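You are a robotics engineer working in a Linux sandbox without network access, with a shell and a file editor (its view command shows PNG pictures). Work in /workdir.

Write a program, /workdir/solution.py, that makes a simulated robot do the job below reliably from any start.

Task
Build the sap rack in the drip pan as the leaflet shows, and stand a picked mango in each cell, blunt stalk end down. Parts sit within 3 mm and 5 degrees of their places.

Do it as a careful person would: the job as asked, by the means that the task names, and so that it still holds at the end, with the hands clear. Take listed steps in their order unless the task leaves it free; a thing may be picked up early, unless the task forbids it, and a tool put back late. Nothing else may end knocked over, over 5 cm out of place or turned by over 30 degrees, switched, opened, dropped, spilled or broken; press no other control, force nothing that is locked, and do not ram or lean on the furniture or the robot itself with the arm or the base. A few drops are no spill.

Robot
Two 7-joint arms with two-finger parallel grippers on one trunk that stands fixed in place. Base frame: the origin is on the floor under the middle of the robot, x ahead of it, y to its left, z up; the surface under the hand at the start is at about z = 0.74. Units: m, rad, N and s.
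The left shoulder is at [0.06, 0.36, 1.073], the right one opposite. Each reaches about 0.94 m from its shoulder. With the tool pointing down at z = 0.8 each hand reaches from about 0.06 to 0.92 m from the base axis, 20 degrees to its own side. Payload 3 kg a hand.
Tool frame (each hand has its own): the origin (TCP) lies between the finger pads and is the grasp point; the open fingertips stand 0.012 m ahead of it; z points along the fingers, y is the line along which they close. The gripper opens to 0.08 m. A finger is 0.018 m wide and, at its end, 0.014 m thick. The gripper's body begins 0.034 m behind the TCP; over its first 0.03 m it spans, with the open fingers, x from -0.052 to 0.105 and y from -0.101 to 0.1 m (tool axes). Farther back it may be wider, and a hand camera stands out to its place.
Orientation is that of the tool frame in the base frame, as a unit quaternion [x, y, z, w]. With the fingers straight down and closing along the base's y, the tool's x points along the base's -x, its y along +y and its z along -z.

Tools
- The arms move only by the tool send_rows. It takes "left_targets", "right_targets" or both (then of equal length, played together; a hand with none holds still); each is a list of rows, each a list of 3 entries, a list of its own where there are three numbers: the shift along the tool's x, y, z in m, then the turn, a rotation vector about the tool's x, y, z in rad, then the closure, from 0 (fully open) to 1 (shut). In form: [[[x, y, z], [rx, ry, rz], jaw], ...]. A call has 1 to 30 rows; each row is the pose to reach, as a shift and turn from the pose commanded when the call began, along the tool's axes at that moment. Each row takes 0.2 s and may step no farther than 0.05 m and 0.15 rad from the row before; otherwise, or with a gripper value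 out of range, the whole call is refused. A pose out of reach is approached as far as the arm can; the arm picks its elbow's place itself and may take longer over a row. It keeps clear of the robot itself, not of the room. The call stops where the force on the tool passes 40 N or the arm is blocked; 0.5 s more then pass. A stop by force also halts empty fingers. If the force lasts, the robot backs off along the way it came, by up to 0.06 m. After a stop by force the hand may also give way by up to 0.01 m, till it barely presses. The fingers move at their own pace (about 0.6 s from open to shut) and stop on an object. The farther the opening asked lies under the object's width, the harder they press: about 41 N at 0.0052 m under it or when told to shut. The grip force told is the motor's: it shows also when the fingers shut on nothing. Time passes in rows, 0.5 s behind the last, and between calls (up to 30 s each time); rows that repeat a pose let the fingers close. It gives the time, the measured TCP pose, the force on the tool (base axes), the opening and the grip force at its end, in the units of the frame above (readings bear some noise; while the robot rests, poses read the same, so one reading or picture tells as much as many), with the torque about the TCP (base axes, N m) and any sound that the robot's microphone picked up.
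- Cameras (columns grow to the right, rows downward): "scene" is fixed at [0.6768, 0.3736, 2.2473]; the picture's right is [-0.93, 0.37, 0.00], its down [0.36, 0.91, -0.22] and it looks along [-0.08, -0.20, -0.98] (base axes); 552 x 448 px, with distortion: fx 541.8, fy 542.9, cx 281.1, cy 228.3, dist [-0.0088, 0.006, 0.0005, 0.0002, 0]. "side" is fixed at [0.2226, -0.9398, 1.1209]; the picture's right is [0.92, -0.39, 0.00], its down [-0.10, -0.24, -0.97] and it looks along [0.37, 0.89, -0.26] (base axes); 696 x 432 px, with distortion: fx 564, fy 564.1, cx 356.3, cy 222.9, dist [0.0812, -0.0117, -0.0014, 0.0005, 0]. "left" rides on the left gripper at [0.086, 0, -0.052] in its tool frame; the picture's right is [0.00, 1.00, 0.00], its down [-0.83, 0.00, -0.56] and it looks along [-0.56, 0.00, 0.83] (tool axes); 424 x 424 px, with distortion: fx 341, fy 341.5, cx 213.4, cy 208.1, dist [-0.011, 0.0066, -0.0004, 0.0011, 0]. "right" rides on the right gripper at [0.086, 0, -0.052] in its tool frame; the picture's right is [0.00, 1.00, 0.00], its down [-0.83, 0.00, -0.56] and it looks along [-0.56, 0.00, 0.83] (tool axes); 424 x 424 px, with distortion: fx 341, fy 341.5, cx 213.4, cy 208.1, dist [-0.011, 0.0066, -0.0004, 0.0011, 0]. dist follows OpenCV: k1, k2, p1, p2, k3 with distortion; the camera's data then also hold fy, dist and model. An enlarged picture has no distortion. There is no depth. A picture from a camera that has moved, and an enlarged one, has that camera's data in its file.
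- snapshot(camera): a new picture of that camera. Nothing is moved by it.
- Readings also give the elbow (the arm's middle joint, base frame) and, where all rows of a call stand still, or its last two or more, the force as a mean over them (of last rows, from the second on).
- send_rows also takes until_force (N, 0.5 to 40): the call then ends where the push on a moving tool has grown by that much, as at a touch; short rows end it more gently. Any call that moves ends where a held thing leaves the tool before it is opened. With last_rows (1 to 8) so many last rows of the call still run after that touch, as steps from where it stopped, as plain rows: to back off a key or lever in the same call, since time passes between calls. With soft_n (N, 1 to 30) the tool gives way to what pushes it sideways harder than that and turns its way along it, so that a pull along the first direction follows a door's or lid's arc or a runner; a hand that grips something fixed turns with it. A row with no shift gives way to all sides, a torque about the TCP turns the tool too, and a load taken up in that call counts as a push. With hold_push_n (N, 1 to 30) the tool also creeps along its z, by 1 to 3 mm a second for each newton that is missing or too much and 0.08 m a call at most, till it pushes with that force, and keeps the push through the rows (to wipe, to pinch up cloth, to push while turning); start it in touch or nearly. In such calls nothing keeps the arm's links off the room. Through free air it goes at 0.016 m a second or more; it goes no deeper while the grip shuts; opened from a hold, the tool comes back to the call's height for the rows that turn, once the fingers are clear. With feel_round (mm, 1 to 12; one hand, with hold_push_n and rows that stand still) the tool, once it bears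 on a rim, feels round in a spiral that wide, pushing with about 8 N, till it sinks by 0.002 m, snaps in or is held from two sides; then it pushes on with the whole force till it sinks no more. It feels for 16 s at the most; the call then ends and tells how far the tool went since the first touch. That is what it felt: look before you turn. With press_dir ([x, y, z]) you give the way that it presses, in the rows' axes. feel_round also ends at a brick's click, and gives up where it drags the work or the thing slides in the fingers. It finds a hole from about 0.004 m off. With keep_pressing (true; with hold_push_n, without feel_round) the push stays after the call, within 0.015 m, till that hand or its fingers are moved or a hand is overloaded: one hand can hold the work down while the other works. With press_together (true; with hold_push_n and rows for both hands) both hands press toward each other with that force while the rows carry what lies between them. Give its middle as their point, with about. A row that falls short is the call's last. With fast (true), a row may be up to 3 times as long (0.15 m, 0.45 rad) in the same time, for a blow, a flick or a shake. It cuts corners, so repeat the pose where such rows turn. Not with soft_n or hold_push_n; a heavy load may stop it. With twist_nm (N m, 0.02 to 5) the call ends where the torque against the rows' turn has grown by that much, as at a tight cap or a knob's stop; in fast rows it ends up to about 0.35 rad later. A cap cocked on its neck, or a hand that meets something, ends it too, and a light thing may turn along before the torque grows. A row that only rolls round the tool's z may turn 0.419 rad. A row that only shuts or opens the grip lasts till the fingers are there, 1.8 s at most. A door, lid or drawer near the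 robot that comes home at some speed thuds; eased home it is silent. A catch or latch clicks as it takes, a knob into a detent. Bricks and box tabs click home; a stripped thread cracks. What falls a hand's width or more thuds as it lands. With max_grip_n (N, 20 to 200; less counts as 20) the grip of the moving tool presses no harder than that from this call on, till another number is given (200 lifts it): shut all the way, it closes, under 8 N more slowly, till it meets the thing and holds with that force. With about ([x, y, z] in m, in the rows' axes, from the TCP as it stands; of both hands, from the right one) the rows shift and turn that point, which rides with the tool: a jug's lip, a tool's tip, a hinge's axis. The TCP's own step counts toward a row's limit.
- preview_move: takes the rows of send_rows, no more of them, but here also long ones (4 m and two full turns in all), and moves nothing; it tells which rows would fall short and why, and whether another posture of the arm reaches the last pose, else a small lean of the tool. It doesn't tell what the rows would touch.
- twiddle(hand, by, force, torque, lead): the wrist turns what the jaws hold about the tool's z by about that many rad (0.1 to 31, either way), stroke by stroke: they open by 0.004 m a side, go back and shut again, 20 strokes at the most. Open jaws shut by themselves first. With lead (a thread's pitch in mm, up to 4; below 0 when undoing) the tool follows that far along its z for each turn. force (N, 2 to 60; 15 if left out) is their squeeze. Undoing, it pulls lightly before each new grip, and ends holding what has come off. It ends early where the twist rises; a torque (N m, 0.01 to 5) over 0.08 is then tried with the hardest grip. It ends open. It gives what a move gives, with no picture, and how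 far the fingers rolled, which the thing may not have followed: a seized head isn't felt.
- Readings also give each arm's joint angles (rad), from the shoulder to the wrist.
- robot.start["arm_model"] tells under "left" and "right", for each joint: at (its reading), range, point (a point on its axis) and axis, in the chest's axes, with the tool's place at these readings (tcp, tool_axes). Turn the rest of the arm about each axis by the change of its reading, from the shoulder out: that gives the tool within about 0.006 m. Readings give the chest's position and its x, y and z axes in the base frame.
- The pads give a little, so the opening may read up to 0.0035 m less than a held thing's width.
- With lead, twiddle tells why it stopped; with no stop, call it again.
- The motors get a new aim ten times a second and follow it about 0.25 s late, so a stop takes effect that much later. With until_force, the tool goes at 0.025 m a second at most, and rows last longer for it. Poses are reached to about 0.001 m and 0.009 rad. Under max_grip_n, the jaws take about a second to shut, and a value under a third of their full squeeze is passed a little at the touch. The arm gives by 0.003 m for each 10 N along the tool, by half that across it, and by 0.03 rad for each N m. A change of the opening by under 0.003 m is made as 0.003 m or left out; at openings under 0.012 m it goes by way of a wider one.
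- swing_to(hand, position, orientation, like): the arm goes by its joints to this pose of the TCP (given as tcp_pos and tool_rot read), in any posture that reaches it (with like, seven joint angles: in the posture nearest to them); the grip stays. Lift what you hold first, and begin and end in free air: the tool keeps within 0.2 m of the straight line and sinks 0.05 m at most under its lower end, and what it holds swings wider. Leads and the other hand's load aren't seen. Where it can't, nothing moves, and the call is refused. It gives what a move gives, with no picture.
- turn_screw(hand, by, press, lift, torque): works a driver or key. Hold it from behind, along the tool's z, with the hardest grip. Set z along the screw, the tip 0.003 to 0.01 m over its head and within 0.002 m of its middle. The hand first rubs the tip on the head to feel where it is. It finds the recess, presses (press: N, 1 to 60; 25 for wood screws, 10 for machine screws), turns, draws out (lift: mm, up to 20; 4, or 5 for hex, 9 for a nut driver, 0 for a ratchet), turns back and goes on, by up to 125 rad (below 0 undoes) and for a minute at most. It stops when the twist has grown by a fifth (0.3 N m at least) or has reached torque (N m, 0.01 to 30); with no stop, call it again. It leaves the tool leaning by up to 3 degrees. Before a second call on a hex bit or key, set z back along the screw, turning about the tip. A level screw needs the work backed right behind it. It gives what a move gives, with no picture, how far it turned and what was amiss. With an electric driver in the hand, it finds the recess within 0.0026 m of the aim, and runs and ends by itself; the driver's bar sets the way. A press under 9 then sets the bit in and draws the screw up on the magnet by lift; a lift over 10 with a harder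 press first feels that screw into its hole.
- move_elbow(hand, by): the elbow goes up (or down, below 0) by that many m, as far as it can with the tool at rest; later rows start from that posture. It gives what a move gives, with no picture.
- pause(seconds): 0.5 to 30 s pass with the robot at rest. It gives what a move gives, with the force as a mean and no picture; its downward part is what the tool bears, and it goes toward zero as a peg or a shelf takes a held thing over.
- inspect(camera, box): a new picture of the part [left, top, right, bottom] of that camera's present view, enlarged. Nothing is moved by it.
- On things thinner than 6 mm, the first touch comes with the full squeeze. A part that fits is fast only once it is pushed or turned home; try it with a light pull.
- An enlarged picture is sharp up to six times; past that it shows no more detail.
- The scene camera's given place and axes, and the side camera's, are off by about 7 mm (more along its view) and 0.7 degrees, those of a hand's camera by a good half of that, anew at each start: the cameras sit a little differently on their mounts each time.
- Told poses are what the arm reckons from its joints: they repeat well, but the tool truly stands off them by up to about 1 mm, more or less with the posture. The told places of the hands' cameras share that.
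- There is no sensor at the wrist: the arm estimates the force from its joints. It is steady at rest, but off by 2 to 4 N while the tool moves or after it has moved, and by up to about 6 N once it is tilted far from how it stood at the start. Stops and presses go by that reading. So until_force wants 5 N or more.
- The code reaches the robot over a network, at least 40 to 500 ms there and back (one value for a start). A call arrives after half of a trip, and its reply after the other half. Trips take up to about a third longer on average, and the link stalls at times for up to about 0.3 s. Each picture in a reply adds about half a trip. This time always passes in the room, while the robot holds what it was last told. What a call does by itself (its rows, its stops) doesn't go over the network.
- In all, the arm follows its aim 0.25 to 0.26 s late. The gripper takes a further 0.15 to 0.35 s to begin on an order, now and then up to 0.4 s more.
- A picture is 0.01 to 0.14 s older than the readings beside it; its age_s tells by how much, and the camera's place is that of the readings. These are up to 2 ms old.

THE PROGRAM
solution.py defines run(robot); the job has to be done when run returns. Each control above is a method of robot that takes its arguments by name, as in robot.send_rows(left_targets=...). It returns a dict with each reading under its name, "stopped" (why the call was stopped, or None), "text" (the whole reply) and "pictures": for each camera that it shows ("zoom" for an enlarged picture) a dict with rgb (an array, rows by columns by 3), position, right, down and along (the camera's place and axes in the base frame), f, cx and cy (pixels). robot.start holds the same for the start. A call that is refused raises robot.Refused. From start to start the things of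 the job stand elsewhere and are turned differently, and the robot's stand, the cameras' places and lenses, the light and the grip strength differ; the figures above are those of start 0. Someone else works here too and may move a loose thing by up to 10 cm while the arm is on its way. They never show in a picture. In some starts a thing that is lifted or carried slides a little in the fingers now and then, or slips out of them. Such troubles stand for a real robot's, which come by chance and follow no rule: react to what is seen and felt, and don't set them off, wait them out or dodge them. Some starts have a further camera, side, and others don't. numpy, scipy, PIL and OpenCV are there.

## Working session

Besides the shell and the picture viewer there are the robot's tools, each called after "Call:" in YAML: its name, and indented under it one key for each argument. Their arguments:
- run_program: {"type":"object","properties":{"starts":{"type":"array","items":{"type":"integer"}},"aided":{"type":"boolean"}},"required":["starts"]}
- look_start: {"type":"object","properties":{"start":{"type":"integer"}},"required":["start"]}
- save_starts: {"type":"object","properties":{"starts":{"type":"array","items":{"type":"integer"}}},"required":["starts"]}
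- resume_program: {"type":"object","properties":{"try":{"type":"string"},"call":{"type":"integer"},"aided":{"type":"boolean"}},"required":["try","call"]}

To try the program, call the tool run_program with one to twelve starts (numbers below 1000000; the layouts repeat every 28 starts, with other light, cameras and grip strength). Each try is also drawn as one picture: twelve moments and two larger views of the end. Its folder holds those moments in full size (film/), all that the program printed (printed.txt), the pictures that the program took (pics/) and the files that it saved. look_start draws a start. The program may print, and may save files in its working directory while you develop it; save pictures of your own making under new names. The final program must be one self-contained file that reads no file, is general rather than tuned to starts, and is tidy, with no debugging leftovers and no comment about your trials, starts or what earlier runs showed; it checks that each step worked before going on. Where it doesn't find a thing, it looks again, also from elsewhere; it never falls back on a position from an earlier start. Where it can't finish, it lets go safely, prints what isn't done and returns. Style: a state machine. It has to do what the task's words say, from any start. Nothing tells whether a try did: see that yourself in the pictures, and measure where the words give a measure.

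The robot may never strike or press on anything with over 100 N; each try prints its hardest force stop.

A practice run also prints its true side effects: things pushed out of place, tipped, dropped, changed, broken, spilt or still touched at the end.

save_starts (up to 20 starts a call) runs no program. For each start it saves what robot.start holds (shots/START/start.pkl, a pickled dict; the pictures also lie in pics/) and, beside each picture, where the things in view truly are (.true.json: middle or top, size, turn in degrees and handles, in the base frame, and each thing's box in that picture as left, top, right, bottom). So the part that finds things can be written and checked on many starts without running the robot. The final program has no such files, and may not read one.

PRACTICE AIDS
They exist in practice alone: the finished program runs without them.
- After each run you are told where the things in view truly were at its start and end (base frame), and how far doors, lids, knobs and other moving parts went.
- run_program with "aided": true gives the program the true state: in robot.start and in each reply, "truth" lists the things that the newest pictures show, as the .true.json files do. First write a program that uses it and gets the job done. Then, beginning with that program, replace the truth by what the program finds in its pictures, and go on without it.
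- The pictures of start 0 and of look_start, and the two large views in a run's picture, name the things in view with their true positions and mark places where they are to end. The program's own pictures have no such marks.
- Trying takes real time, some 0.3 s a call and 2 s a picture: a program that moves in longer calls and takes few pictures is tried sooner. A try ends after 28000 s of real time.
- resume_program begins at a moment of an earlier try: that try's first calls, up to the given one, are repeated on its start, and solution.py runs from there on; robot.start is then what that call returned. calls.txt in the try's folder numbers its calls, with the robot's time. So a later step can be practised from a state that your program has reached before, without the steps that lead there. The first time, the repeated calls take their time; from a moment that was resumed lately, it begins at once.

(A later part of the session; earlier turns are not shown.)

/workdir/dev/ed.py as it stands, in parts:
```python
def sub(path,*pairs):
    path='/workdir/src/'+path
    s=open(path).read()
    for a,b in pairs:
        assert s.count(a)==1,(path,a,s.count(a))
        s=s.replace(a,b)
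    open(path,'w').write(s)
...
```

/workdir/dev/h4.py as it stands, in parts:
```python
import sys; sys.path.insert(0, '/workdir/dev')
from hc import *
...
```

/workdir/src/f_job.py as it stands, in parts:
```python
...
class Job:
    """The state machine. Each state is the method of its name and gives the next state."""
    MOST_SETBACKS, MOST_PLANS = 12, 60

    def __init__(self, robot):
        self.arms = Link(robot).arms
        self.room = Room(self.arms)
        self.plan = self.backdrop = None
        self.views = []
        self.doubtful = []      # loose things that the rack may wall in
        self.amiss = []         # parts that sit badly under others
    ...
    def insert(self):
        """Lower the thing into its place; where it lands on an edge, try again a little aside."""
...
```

```bash
cd /workdir && python3 - <<'E'
import sys; sys.path.insert(0,'/workdir/dev')
from ed import *
sub('f_job.py', ("MOST_SETBACKS, MOST_PLANS = 12, 60", "MOST_SETBACKS, MOST_PLANS = 16, 70"))
E
./build.sh debug && (cat dev/libd.py dev/sab.py; echo "SAB_KINDS=[PLATE,ROD,RAIL,DIVIDER]; SAB_MODES=['way','way','goal','goal','store']; SAB_SEED=2") > solution.py
```

```text
(no output)
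```

Call:
run_program:
  starts: [242,243,244,245,246,247,248,249,250,251,252,253]
  aided: true

```text
start 242: the program ran to its end; ended at 1332 s after 743 calls; force stops 0; side effects: none; picture: runs/072_start242/film.png
truly, at the start (base frame, m): drip pan middle [0.552, 0.065, 0.753], turned -46.0 degrees; end plate middle [0.461, -0.318, 0.795], turned -17.0 degrees; end plate middle [0.449, -0.358, 0.795], turned -17.0 degrees; cell divider middle [0.498, -0.197, 0.766], turned -17.0 degrees; cell divider middle [0.485, -0.237, 0.766], turned -17.0 degrees; cell divider middle [0.473, -0.278, 0.766], turned -17.0 degrees; bearer rod middle [0.501, 0.406, 0.761], turned -76.0 degrees; side rail middle [0.583, 0.426, 0.766], turned -76.0 degrees; bearer rod middle [0.541, 0.416, 0.761], turned -76.0 degrees; side rail middle [0.624, 0.437, 0.766], turned -76.0 degrees; picked mango middle [0.705, -0.177, 0.763], turned 3.0 degrees; picked mango middle [0.661, -0.27, 0.763], turned -14.0 degrees; picked mango middle [0.828, -0.341, 0.763], turned 31.0 degrees; picked mango middle [0.764, 0.119, 0.763], turned -83.0 degrees; rail rest middle [0.562, 0.421, 0.751], turned -76.0 degrees; plate stand middle [0.473, -0.278, 0.75], turned -107.0 degrees
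truly, at the end (base frame, m): drip pan middle [0.552, 0.065, 0.753], turned -46.0 degrees; end plate middle [0.647, -0.035, 0.792], turned 43.0 degrees; end plate middle [0.456, 0.164, 0.792], turned 44.0 degrees; cell divider middle [0.551, 0.064, 0.821], turned -136.0 degrees; cell divider middle [0.599, 0.015, 0.821], turned -136.0 degrees; cell divider middle [0.504, 0.115, 0.821], turned -136.0 degrees; bearer rod middle [0.538, 0.053, 0.784], turned -46.0 degrees; side rail middle [0.576, 0.088, 0.821], turned -46.0 degrees; bearer rod middle [0.564, 0.077, 0.784], turned -46.0 degrees; side rail middle [0.527, 0.041, 0.821], turned 134.0 degrees; picked mango middle [0.577, 0.041, 0.84], turned 25.0 degrees; picked mango middle [0.477, 0.145, 0.839], turned -35.0 degrees; picked mango middle [0.624, -0.009, 0.841], turned 42.0 degrees; picked mango middle [0.53, 0.091, 0.84], turned -1.0 degrees
carry: the end plate has slipped out of the fingers
carry: the bearer rod has slipped out of the fingers
carry: the side rail has slipped out of the fingers
carry: the cell divider has slipped out of the fingers
The rack is built and the mangoes stand in it.

start 243: the program ran to its end; ended at 2331 s after 1024 calls; force stops 0; side effects: none; picture: runs/072_start243/film.png
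truly, at the start (base frame, m): drip pan middle [0.609, 0.08, 0.753], turned -100.0 degrees; end plate middle [0.639, -0.294, 0.795], turned -2.0 degrees; end plate middle [0.637, -0.336, 0.795], turned -2.0 degrees; cell divider middle [0.644, -0.168, 0.766], turned -2.0 degrees; cell divider middle [0.642, -0.21, 0.766], turned -2.0 degrees; cell divider middle [0.64, -0.252, 0.766], turned -2.0 degrees; bearer rod middle [0.694, 0.425, 0.761], turned -99.0 degrees; side rail middle [0.777, 0.412, 0.766], turned -99.0 degrees; bearer rod middle [0.735, 0.419, 0.761], turned -99.0 degrees; side rail middle [0.819, 0.405, 0.766], turned -99.0 degrees; picked mango middle [0.788, -0.101, 0.763], turned -20.0 degrees; picked mango middle [0.814, -0.193, 0.763], turned 0.0 degrees; picked mango middle [0.933, -0.298, 0.763], turned 34.0 degrees; picked mango middle [0.758, 0.144, 0.763], turned -89.0 degrees; plate stand middle [0.64, -0.252, 0.75], turned -92.0 degrees; rail rest middle [0.757, 0.415, 0.751], turned -99.0 degrees
truly, at the end (base frame, m): drip pan middle [0.609, 0.08, 0.753], turned -100.0 degrees; end plate middle [0.587, -0.056, 0.792], turned -10.0 degrees; end plate middle [0.633, 0.216, 0.792], turned 170.0 degrees; cell divider middle [0.598, 0.013, 0.821], turned -10.0 degrees; cell divider middle [0.789, -0.059, 0.758], turned -175.0 degrees; cell divider middle [0.609, 0.08, 0.821], turned -10.0 degrees; bearer rod middle [0.593, 0.083, 0.784], turned -100.0 degrees; side rail middle [0.575, 0.086, 0.821], turned 80.0 degrees; bearer rod middle [0.626, 0.077, 0.784], turned 81.0 degrees; side rail middle [0.644, 0.074, 0.821], turned -100.0 degrees; picked mango middle [0.788, -0.101, 0.763], turned -20.0 degrees; picked mango middle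 [0.814, -0.193, 0.763], turned 0.0 degrees; picked mango middle [0.933, -0.298, 0.763], turned 34.0 degrees; picked mango middle [0.55, 0.401, 0.763], turned 58.0 degrees
carry: the end plate has slipped out of the fingers
carry: the bearer rod has slipped out of the fingers
carry: the side rail has slipped out of the fingers
carry: the cell divider has slipped out of the fingers
choose: there is no way to bring the next cell divider to the rack
choose: there is no way to bring the next cell divider to the rack
choose: there is no way to bring the next cell divider to the rack
choose: there is no way to bring the next cell divider to the rack
choose: there is no way to bring the next cell divider to the rack
choose: there is no way to bring the next cell divider to the rack
choose: there is no way to bring the next cell divider to the rack
choose: there is no way to bring the next cell divider to the rack
choose: there is no way to bring the next cell divider to the rack
choose: one cell divider is missing
choose: there is no way to bring the next cell divider to the rack
choose: there is no way to bring the next cell divider to the rack
choose: there is no way to bring the next cell divider to the rack
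Not seen in place: cell divider, mango, mango, mango, mango.

start 244: the program ran to its end; ended at 1576 s after 902 calls; force stops 0; side effects: none; picture: runs/072_start244/film.png
truly, at the start (base frame, m): drip pan middle [0.495, 0.075, 0.753], turned 166.0 degrees; end plate middle [0.532, -0.234, 0.795], turned 5.0 degrees; end plate middle [0.536, -0.276, 0.795], turned 5.0 degrees; cell divider middle [0.521, -0.108, 0.766], turned 5.0 degrees; cell divider middle [0.525, -0.15, 0.766], turned 5.0 degrees; cell divider middle [0.529, -0.192, 0.766], turned 5.0 degrees; bearer rod middle [0.596, 0.393, 0.761], turned -87.0 degrees; side rail middle [0.68, 0.397, 0.766], turned -87.0 degrees; bearer rod middle [0.638, 0.395, 0.761], turned -87.0 degrees; side rail middle [0.722, 0.399, 0.766], turned -87.0 degrees; picked mango middle [0.667, -0.165, 0.763], turned -11.0 degrees; picked mango middle [0.689, -0.264, 0.763], turned -5.0 degrees; picked mango middle [0.577, -0.365, 0.763], turned 4.0 degrees; picked mango middle [0.717, 0.119, 0.763], turned -89.0 degrees; rail rest middle [0.659, 0.396, 0.751], turned -87.0 degrees; plate stand middle [0.529, -0.192, 0.75], turned -85.0 degrees
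truly, at the end (base frame, m): drip pan middle [0.495, 0.075, 0.753], turned 166.0 degrees; end plate middle [0.361, 0.109, 0.792], turned 76.0 degrees; end plate middle [0.629, 0.04, 0.792], turned 76.0 degrees; cell divider middle [0.495, 0.075, 0.821], turned 76.0 degrees; cell divider middle [0.428, 0.092, 0.822], turned 76.0 degrees; cell divider middle [0.562, 0.058, 0.821], turned -104.0 degrees; bearer rod middle [0.5, 0.092, 0.784], turned -14.0 degrees; side rail middle [0.487, 0.041, 0.821], turned -14.0 degrees; bearer rod middle [0.492, 0.057, 0.784], turned -14.0 degrees; side rail middle [0.504, 0.108, 0.821], turned -14.0 degrees; picked mango middle [0.456, 0.087, 0.839], turned -2.0 degrees; picked mango middle [0.597, 0.053, 0.842], turned -65.0 degrees; picked mango middle [0.389, 0.103, 0.839], turned 2.0 degrees; picked mango middle [0.529, 0.069, 0.84], turned 48.0 degrees
carry: the end plate has slipped out of the fingers
carry: the bearer rod has slipped out of the fingers
carry: the side rail has slipped out of the fingers
carry: the cell divider has slipped out of the fingers
The rack is built and the mangoes stand in it.

start 245: the program ran to its end; ended at 1295 s after 785 calls; force stops 0; side effects: none; picture: runs/072_start245/film.png
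truly, at the start (base frame, m): drip pan middle [0.544, 0.008, 0.753], turned -110.0 degrees; end plate middle [0.473, -0.371, 0.795], turned -13.0 degrees; end plate middle [0.463, -0.412, 0.795], turned -13.0 degrees; cell divider middle [0.502, -0.249, 0.766], turned -13.0 degrees; cell divider middle [0.492, -0.29, 0.766], turned -13.0 degrees; cell divider middle [0.482, -0.33, 0.766], turned -13.0 degrees; bearer rod middle [0.624, 0.372, 0.761], turned -109.0 degrees; side rail middle [0.704, 0.344, 0.766], turned -109.0 degrees; bearer rod middle [0.663, 0.358, 0.761], turned -109.0 degrees; side rail middle [0.743, 0.331, 0.766], turned -109.0 degrees; picked mango middle [0.687, -0.24, 0.763], turned -8.0 degrees; picked mango middle [0.711, -0.332, 0.763], turned 2.0 degrees; picked mango middle [0.63, -0.451, 0.763], turned -9.0 degrees; picked mango middle [0.731, -0.106, 0.763], turned -92.0 degrees; plate stand middle [0.482, -0.33, 0.75], turned -103.0 degrees; rail rest middle [0.684, 0.351, 0.751], turned -109.0 degrees
truly, at the end (base frame, m): drip pan middle [0.544, 0.008, 0.753], turned -110.0 degrees; end plate middle [0.497, -0.122, 0.792], turned 160.0 degrees; end plate middle [0.59, 0.138, 0.792], turned -20.0 degrees; cell divider middle [0.521, -0.057, 0.821], turned 160.0 degrees; cell divider middle [0.568, 0.072, 0.821], turned -20.0 degrees; cell divider middle [0.544, 0.008, 0.821], turned -20.0 degrees; bearer rod middle [0.561, 0.003, 0.784], turned 70.0 degrees; side rail middle [0.512, 0.019, 0.821], turned -110.0 degrees; bearer rod middle [0.528, 0.015, 0.784], turned -110.0 degrees; side rail middle [0.577, -0.004, 0.821], turned -110.0 degrees; picked mango middle [0.577, 0.101, 0.837], turned 65.0 degrees; picked mango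 middle [0.535, -0.023, 0.838], turned -146.0 degrees; picked mango middle [0.513, -0.085, 0.837], turned -129.0 degrees; picked mango middle [0.56, 0.043, 0.839], turned -108.0 degrees
carry: the end plate has slipped out of the fingers
carry: the bearer rod has slipped out of the fingers
carry: the side rail has slipped out of the fingers
carry: the cell divider has slipped out of the fingers
The rack is built and the mangoes stand in it.

start 246: the program ran to its end; ended at 1185 s after 679 calls; force stops 0; side effects: none; picture: runs/072_start246/film.png
truly, at the start (base frame, m): drip pan middle [0.437, 0.149, 0.753], turned 179.0 degrees; end plate middle [0.523, -0.188, 0.795], turned 8.0 degrees; end plate middle [0.529, -0.23, 0.795], turned 8.0 degrees; cell divider middle [0.506, -0.063, 0.766], turned 8.0 degrees; cell divider middle [0.512, -0.105, 0.766], turned 8.0 degrees; cell divider middle [0.517, -0.147, 0.766], turned 8.0 degrees; bearer rod middle [0.406, 0.446, 0.761], turned -88.0 degrees; side rail middle [0.49, 0.448, 0.766], turned -88.0 degrees; bearer rod middle [0.448, 0.447, 0.761], turned -88.0 degrees; side rail middle [0.532, 0.449, 0.766], turned -88.0 degrees; picked mango middle [0.715, -0.125, 0.763], turned -2.0 degrees; picked mango middle [0.673, -0.22, 0.763], turned 3.0 degrees; picked mango middle [0.572, -0.353, 0.763], turned 22.0 degrees; picked mango middle [0.718, 0.03, 0.763], turned -83.0 degrees; plate stand middle [0.517, -0.147, 0.75], turned -82.0 degrees; rail rest middle [0.469, 0.447, 0.751], turned -88.0 degrees
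truly, at the end (base frame, m): drip pan middle [0.437, 0.149, 0.753], turned 179.0 degrees; end plate middle [0.299, 0.15, 0.792], turned -91.0 degrees; end plate middle [0.575, 0.148, 0.792], turned 89.0 degrees; cell divider middle [0.506, 0.148, 0.821], turned -90.0 degrees; cell divider middle [0.368, 0.15, 0.822], turned 90.0 degrees; cell divider middle [0.437, 0.149, 0.821], turned 90.0 degrees; bearer rod middle [0.437, 0.132, 0.784], turned -1.0 degrees; side rail middle [0.437, 0.114, 0.821], turned -1.0 degrees; bearer rod middle [0.438, 0.167, 0.784], turned -1.0 degrees; side rail middle [0.437, 0.184, 0.821], turned -1.0 degrees; picked mango middle [0.539, 0.151, 0.84], turned 13.0 degrees; picked mango middle [0.473, 0.151, 0.84], turned 71.0 degrees; picked mango middle [0.396, 0.151, 0.839], turned 10.0 degrees; picked mango middle [0.338, 0.153, 0.838], turned -117.0 degrees
carry: the end plate has slipped out of the fingers
carry: the bearer rod has slipped out of the fingers
carry: the side rail has slipped out of the fingers
carry: the cell divider has slipped out of the fingers
The rack is built and the mangoes stand in it.

start 247: the program ran to its end; ended at 1657 s after 995 calls; force stops 0; side effects: none; picture: runs/072_start247/film.png
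truly, at the start (base frame, m): drip pan middle [0.524, -0.066, 0.753], turned 18.0 degrees; end plate middle [0.618, -0.376, 0.795], turned 35.0 degrees; end plate middle [0.643, -0.41, 0.795], turned 35.0 degrees; cell divider middle [0.546, -0.273, 0.766], turned 35.0 degrees; cell divider middle [0.57, -0.308, 0.766], turned 35.0 degrees; cell divider middle [0.594, -0.342, 0.766], turned 35.0 degrees; bearer rod middle [0.59, 0.308, 0.761], turned -79.0 degrees; side rail middle [0.673, 0.325, 0.766], turned -79.0 degrees; bearer rod middle [0.631, 0.316, 0.761], turned -79.0 degrees; side rail middle [0.714, 0.333, 0.766], turned -79.0 degrees; picked mango middle [0.797, -0.264, 0.763], turned 12.0 degrees; picked mango middle [0.78, -0.369, 0.763], turned -18.0 degrees; picked mango middle [0.778, -0.498, 0.763], turned 18.0 degrees; picked mango middle [0.767, -0.126, 0.763], turned -78.0 degrees; plate stand middle [0.594, -0.342, 0.75], turned -55.0 degrees; rail rest middle [0.653, 0.32, 0.751], turned -79.0 degrees
truly, at the end (base frame, m): drip pan middle [0.524, -0.066, 0.753], turned 18.0 degrees; end plate middle [0.654, -0.022, 0.792], turned 108.0 degrees; end plate middle [0.392, -0.11, 0.792], turned 109.0 degrees; cell divider middle [0.589, -0.043, 0.822], turned 109.0 degrees; cell divider middle [0.523, -0.066, 0.822], turned 109.0 degrees; cell divider middle [0.459, -0.088, 0.821], turned 109.0 degrees; bearer rod middle [0.517, -0.049, 0.784], turned -161.0 degrees; side rail middle [0.512, -0.033, 0.821], turned -161.0 degrees; bearer rod middle [0.529, -0.082, 0.784], turned -161.0 degrees; side rail middle [0.535, -0.098, 0.821], turned 19.0 degrees; picked mango middle [0.497, -0.076, 0.839], turned -145.0 degrees; picked mango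 middle [0.431, -0.1, 0.839], turned 165.0 degrees; picked mango middle [0.563, -0.054, 0.838], turned -152.0 degrees; picked mango middle [0.623, -0.023, 0.837], turned -98.0 degrees
carry: the end plate has slipped out of the fingers
carry: the bearer rod has slipped out of the fingers
carry: the side rail has slipped out of the fingers
carry: the cell divider has slipped out of the fingers
carry: the plate stand is not where it was
approach: the mango is not where it was
check: the drip pan is not where it was
The rack is built and the mangoes stand in it.

start 248: the program ran to its end; ended at 1666 s after 998 calls; force stops 0; side effects: none; picture: runs/072_start248/film.png
truly, at the start (base frame, m): drip pan middle [0.591, 0.156, 0.753], turned -99.0 degrees; end plate middle [0.485, -0.221, 0.795], turned -29.0 degrees; end plate middle [0.465, -0.257, 0.795], turned -29.0 degrees; cell divider middle [0.547, -0.111, 0.766], turned -29.0 degrees; cell divider middle [0.527, -0.148, 0.766], turned -29.0 degrees; cell divider middle [0.506, -0.184, 0.766], turned -29.0 degrees; bearer rod middle [0.603, 0.53, 0.761], turned -93.0 degrees; side rail middle [0.687, 0.526, 0.766], turned -93.0 degrees; bearer rod middle [0.645, 0.528, 0.761], turned -93.0 degrees; side rail middle [0.729, 0.524, 0.766], turned -93.0 degrees; picked mango middle [0.764, -0.029, 0.763], turned 8.0 degrees; picked mango middle [0.755, -0.133, 0.763], turned 3.0 degrees; picked mango middle [0.691, -0.293, 0.763], turned 3.0 degrees; picked mango middle [0.745, 0.167, 0.763], turned -100.0 degrees; plate stand middle [0.506, -0.184, 0.75], turned -119.0 degrees; rail rest middle [0.666, 0.527, 0.751], turned -93.0 degrees
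truly, at the end (base frame, m): drip pan middle [0.591, 0.156, 0.753], turned -99.0 degrees; end plate middle [0.613, 0.292, 0.792], turned -9.0 degrees; end plate middle [0.569, 0.019, 0.792], turned -9.0 degrees; cell divider middle [0.591, 0.156, 0.821], turned 171.0 degrees; cell divider middle [0.58, 0.088, 0.821], turned -9.0 degrees; cell divider middle [0.602, 0.224, 0.821], turned -9.0 degrees; bearer rod middle [0.608, 0.153, 0.784], turned -99.0 degrees; side rail middle [0.557, 0.161, 0.821], turned 81.0 degrees; bearer rod middle [0.573, 0.159, 0.784], turned -99.0 degrees; side rail middle [0.625, 0.15, 0.821], turned 81.0 degrees; picked mango middle [0.579, 0.049, 0.84], turned 149.0 degrees; picked mango middle [0.605, 0.258, 0.84], turned 140.0 degrees; picked mango middle [0.599, 0.192, 0.839], turned -77.0 degrees; picked mango middle [0.587, 0.123, 0.839], turned -94.0 degrees
carry: the end plate has slipped out of the fingers
carry: the bearer rod has slipped out of the fingers
carry: the side rail has slipped out of the fingers
carry: the cell divider has slipped out of the fingers
grasp: a thing has slipped out of the fingers
The rack is built and the mangoes stand in it.

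start 249: the program ran to its end; ended at 1650 s after 901 calls; force stops 0; side effects: none; picture: runs/072_start249/film.png
truly, at the start (base frame, m): drip pan middle [0.453, 0.008, 0.753], turned -32.0 degrees; end plate middle [0.503, -0.307, 0.795], turned -17.0 degrees; end plate middle [0.491, -0.347, 0.795], turned -17.0 degrees; cell divider middle [0.538, -0.186, 0.766], turned -17.0 degrees; cell divider middle [0.526, -0.226, 0.766], turned -17.0 degrees; cell divider middle [0.515, -0.266, 0.766], turned -17.0 degrees; bearer rod middle [0.58, 0.434, 0.761], turned -99.0 degrees; side rail middle [0.663, 0.421, 0.766], turned -99.0 degrees; bearer rod middle [0.621, 0.428, 0.761], turned -99.0 degrees; side rail middle [0.705, 0.415, 0.766], turned -99.0 degrees; picked mango middle [0.724, -0.162, 0.763], turned 12.0 degrees; picked mango middle [0.676, -0.266, 0.763], turned -6.0 degrees; picked mango middle [0.767, -0.367, 0.763], turned 4.0 degrees; picked mango middle [0.7, 0.094, 0.763], turned -66.0 degrees; plate stand middle [0.515, -0.266, 0.75], turned -107.0 degrees; rail rest middle [0.643, 0.424, 0.751], turned -99.0 degrees
truly, at the end (base frame, m): drip pan middle [0.453, 0.008, 0.753], turned -32.0 degrees; end plate middle [0.569, -0.066, 0.792], turned 58.0 degrees; end plate middle [0.335, 0.08, 0.792], turned -122.0 degrees; cell divider middle [0.393, 0.044, 0.822], turned 58.0 degrees; cell divider middle [0.511, -0.029, 0.822], turned 58.0 degrees; cell divider middle [0.452, 0.007, 0.822], turned -122.0 degrees; bearer rod middle [0.462, 0.022, 0.784], turned -32.0 degrees; side rail middle [0.434, -0.022, 0.821], turned 148.0 degrees; bearer rod middle [0.443, -0.008, 0.784], turned -32.0 degrees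; side rail middle [0.47, 0.037, 0.822], turned 148.0 degrees; picked mango middle [0.545, -0.045, 0.841], turned -145.0 degrees; picked mango middle [0.364, 0.066, 0.839], turned -26.0 degrees; picked mango middle [0.418, 0.03, 0.838], turned -22.0 degrees; picked mango middle [0.477, -0.006, 0.839], turned -24.0 degrees
carry: the end plate has slipped out of the fingers
carry: the bearer rod has slipped out of the fingers
carry: the side rail has slipped out of the fingers
carry: a thing has slipped out of the fingers
carry: the cell divider has slipped out of the fingers
choose: there is no way to bring the next cell divider to the rack
The rack is built and the mangoes stand in it.

start 250: the program ran to its end; ended at 1551 s after 865 calls; force stops 0; side effects: none; picture: runs/072_start250/film.png
truly, at the start (base frame, m): drip pan middle [0.583, 0.016, 0.753], turned 17.0 degrees; end plate middle [0.527, -0.329, 0.795], turned -1.0 degrees; end plate middle [0.526, -0.371, 0.795], turned -1.0 degrees; cell divider middle [0.529, -0.203, 0.766], turned -1.0 degrees; cell divider middle [0.529, -0.245, 0.766], turned -1.0 degrees; cell divider middle [0.528, -0.287, 0.766], turned -1.0 degrees; bearer rod middle [0.524, 0.344, 0.761], turned -109.0 degrees; side rail middle [0.604, 0.317, 0.766], turned -109.0 degrees; bearer rod middle [0.564, 0.331, 0.761], turned -109.0 degrees; side rail middle [0.644, 0.303, 0.766], turned -109.0 degrees; picked mango middle [0.859, -0.266, 0.763], turned 35.0 degrees; picked mango middle [0.689, -0.269, 0.763], turned -16.0 degrees; picked mango middle [0.814, -0.455, 0.763], turned -23.0 degrees; picked mango middle [0.855, 0.036, 0.763], turned -107.0 degrees; rail rest middle [0.584, 0.324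, 0.751], turned -109.0 degrees; plate stand middle [0.528, -0.287, 0.75], turned -91.0 degrees
truly, at the end (base frame, m): drip pan middle [0.583, 0.016, 0.753], turned 17.0 degrees; end plate middle [0.715, 0.056, 0.792], turned -73.0 degrees; end plate middle [0.451, -0.025, 0.792], turned -73.0 degrees; cell divider middle [0.517, -0.005, 0.821], turned -73.0 degrees; cell divider middle [0.583, 0.016, 0.821], turned -72.0 degrees; cell divider middle [0.649, 0.036, 0.822], turned -73.0 degrees; bearer rod middle [0.587, -0.002, 0.784], turned -163.0 degrees; side rail middle [0.573, 0.049, 0.821], turned 17.0 degrees; bearer rod middle [0.577, 0.032, 0.784], turned -163.0 degrees; side rail middle [0.593, -0.017, 0.821], turned -163.0 degrees; picked mango middle [0.621, 0.027, 0.838], turned -169.0 degrees; picked mango middle [0.553, 0.004, 0.838], turned 162.0 degrees; picked mango middle [0.686, 0.047, 0.838], turned -174.0 degrees; picked mango middle [0.486, -0.018, 0.841], turned -45.0 degrees
carry: the end plate has slipped out of the fingers
carry: the bearer rod has slipped out of the fingers
carry: the side rail has slipped out of the fingers
carry: the cell divider has slipped out of the fingers
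The rack is built and the mangoes stand in it.

start 251: the program ran to its end; ended at 1261 s after 666 calls; force stops 0; side effects: none; picture: runs/072_start251/film.png
truly, at the start (base frame, m): drip pan middle [0.433, 0.12, 0.753], turned -161.0 degrees; end plate middle [0.414, -0.194, 0.795], turned 12.0 degrees; end plate middle [0.422, -0.235, 0.795], turned 12.0 degrees; cell divider middle [0.388, -0.07, 0.766], turned 12.0 degrees; cell divider middle [0.396, -0.112, 0.766], turned 12.0 degrees; cell divider middle [0.405, -0.153, 0.766], turned 12.0 degrees; bearer rod middle [0.623, 0.395, 0.761], turned -76.0 degrees; side rail middle [0.705, 0.415, 0.766], turned -76.0 degrees; bearer rod middle [0.663, 0.405, 0.761], turned -76.0 degrees; side rail middle [0.746, 0.425, 0.766], turned -76.0 degrees; picked mango middle [0.668, -0.094, 0.763], turned -14.0 degrees; picked mango middle [0.719, -0.212, 0.763], turned -6.0 degrees; picked mango middle [0.568, -0.325, 0.763], turned 24.0 degrees; picked mango middle [0.724, 0.068, 0.763], turned -60.0 degrees; leaflet middle [0.932, 0.014, 0.873], turned -86.0 degrees; rail rest middle [0.684, 0.41, 0.751], turned -76.0 degrees
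truly, at the end (base frame, m): drip pan middle [0.433, 0.12, 0.753], turned -161.0 degrees; end plate middle [0.302, 0.077, 0.792], turned 109.0 degrees; end plate middle [0.564, 0.164, 0.792], turned 109.0 degrees; cell divider middle [0.368, 0.099, 0.821], turned 109.0 degrees; cell divider middle [0.499, 0.142, 0.821], turned -71.0 degrees; cell divider middle [0.433, 0.121, 0.821], turned -71.0 degrees; bearer rod middle [0.439, 0.104, 0.784], turned -162.0 degrees; side rail middle [0.422, 0.154, 0.821], turned 18.0 degrees; bearer rod middle [0.428, 0.138, 0.784], turned 18.0 degrees; side rail middle [0.444, 0.088, 0.821], turned -162.0 degrees; picked mango middle [0.337, 0.098, 0.837], turned -97.0 degrees; picked mango middle [0.465, 0.134, 0.839], turned 26.0 degrees; picked mango middle [0.394, 0.111, 0.839], turned 16.0 degrees; picked mango middle [0.533, 0.157, 0.84], turned 125.0 degrees
carry: the end plate has slipped out of the fingers
carry: the bearer rod has slipped out of the fingers
carry: the side rail has slipped out of the fingers
carry: the cell divider has slipped out of the fingers
The rack is built and the mangoes stand in it.

start 252: the program ran to its end; ended at 1266 s after 770 calls; force stops 0; side effects: none; picture: runs/072_start252/film.png
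truly, at the start (base frame, m): drip pan middle [0.527, 0.002, 0.753], turned 78.0 degrees; end plate middle [0.5, -0.352, 0.795], turned 35.0 degrees; end plate middle [0.524, -0.387, 0.795], turned 35.0 degrees; cell divider middle [0.428, -0.249, 0.766], turned 35.0 degrees; cell divider middle [0.452, -0.283, 0.766], turned 35.0 degrees; cell divider middle [0.476, -0.318, 0.766], turned 35.0 degrees; bearer rod middle [0.566, 0.362, 0.761], turned -88.0 degrees; side rail middle [0.65, 0.365, 0.766], turned -88.0 degrees; bearer rod middle [0.608, 0.363, 0.761], turned -88.0 degrees; side rail middle [0.692, 0.367, 0.766], turned -88.0 degrees; picked mango middle [0.695, -0.232, 0.763], turned 1.0 degrees; picked mango middle [0.677, -0.324, 0.763], turned -5.0 degrees; picked mango middle [0.732, -0.422, 0.763], turned 17.0 degrees; picked mango middle [0.688, 0.05, 0.763], turned -91.0 degrees; plate stand middle [0.476, -0.318, 0.75], turned -55.0 degrees; rail rest middle [0.629, 0.364, 0.751], turned -88.0 degrees
truly, at the end (base frame, m): drip pan middle [0.527, 0.002, 0.753], turned 78.0 degrees; end plate middle [0.555, 0.137, 0.792], turned 168.0 degrees; end plate middle [0.498, -0.133, 0.792], turned -12.0 degrees; cell divider middle [0.54, 0.07, 0.821], turned 168.0 degrees; cell divider middle [0.512, -0.065, 0.821], turned 168.0 degrees; cell divider middle [0.527, 0.002, 0.821], turned 168.0 degrees; bearer rod middle [0.544, -0.002, 0.784], turned -102.0 degrees; side rail middle [0.56, -0.005, 0.821], turned 78.0 degrees; bearer rod middle [0.509, 0.004, 0.784], turned -102.0 degrees; side rail middle [0.493, 0.01, 0.821], turned -102.0 degrees; picked mango middle [0.509, -0.098, 0.839], turned -99.0 degrees; picked mango middle [0.551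, 0.107, 0.839], turned -89.0 degrees; picked mango middle [0.535, 0.042, 0.838], turned -86.0 degrees; picked mango middle [0.523, -0.033, 0.84], turned -67.0 degrees
carry: the end plate has slipped out of the fingers
carry: the bearer rod has slipped out of the fingers
carry: the side rail has slipped out of the fingers
carry: the cell divider has slipped out of the fingers
The rack is built and the mangoes stand in it.

start 253: the program ran to its end; ended at 2224 s after 1145 calls; force stops 0; side effects: none; picture: runs/072_start253/film.png
truly, at the start (base frame, m): drip pan middle [0.602, -0.063, 0.753], turned -98.0 degrees; end plate middle [0.513, -0.416, 0.795], turned -19.0 degrees; end plate middle [0.499, -0.455, 0.795], turned -19.0 degrees; cell divider middle [0.554, -0.297, 0.766], turned -19.0 degrees; cell divider middle [0.54, -0.336, 0.766], turned -19.0 degrees; cell divider middle [0.526, -0.376, 0.766], turned -19.0 degrees; bearer rod middle [0.688, 0.311, 0.761], turned -74.0 degrees; side rail middle [0.769, 0.334, 0.766], turned -74.0 degrees; bearer rod middle [0.728, 0.323, 0.761], turned -74.0 degrees; side rail middle [0.81, 0.345, 0.766], turned -74.0 degrees; picked mango middle [0.77, -0.259, 0.763], turned 3.0 degrees; picked mango middle [0.711, -0.374, 0.763], turned -5.0 degrees; picked mango middle [0.691, -0.48, 0.763], turned -13.0 degrees; picked mango middle [0.773, -0.113, 0.763], turned -59.0 degrees; plate stand middle [0.526, -0.376, 0.75], turned -109.0 degrees; rail rest middle [0.749, 0.329, 0.751], turned -74.0 degrees
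truly, at the end (base frame, m): drip pan middle [0.602, -0.063, 0.753], turned -98.0 degrees; end plate middle [0.621, 0.074, 0.792], turned 172.0 degrees; end plate middle [0.584, -0.2, 0.792], turned -8.0 degrees; cell divider middle [0.593, -0.132, 0.821], turned 172.0 degrees; cell divider middle [0.611, 0.005, 0.822], turned 172.0 degrees; cell divider middle [0.602, -0.063, 0.821], turned 172.0 degrees; bearer rod middle [0.585, -0.061, 0.784], turned -98.0 degrees; side rail middle [0.568, -0.059, 0.821], turned -98.0 degrees; bearer rod middle [0.619, -0.067, 0.784], turned -98.0 degrees; side rail middle [0.637, -0.068, 0.821], turned -98.0 degrees; picked mango middle [0.62, 0.034, 0.837], turned 119.0 degrees; picked mango middle [0.6, -0.098, 0.84], turned -41.0 degrees; picked mango middle [0.594, -0.169, 0.841], turned 150.0 degrees; picked mango middle [0.61, -0.024, 0.839], turned -98.0 degrees
carry: the end plate has slipped out of the fingers
carry: the bearer rod has slipped out of the fingers
carry: the side rail has slipped out of the fingers
carry: the cell divider has slipped out of the fingers
choose: one cell divider is missing
choose: one cell divider is missing
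choose: one cell divider is missing
choose: one cell divider is missing
choose: one cell divider is missing
choose: one cell divider is missing
approach: the cell divider is not where it was
choose: one cell divider is missing
The rack is built and the mangoes stand in it.
```

```bash
cd /workdir && wc -l src/*.py && ls runs | tail -30
```

```text
    99 src/a_head.py
   312 src/b_shapes.py
   523 src/c_vision.py
   301 src/d_arm.py
   523 src/e_room.py
   634 src/f_job.py
  2392 total
068_start225
069_start225
070_start225
071_start230
071_start231
071_start232
071_start233
071_start234
071_start235
071_start236
071_start237
071_start238
071_start239
071_start240
071_start241
072_start242
072_start243
072_start244
072_start245
072_start246
072_start247
072_start248
072_start249
072_start250
072_start251
072_start252
072_start253
final_v3.py
src_049_backup
src_058_backup
```

```bash
cd /workdir && python3 dev/rp.py 072_start243 | cut -c1-220 | tail -70
```

```text
072_start243 manNl(-20,0,up,az144) ~lay pla0r <[81] SABOTAGE end plate goal> <[87] lies [([586, -56, 792], 0), ([637, -336, 795], 0)]> !![87] the end plate has slipped out of the fingers!! pla1r rod1l rod0l <[219] SABOTA
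```

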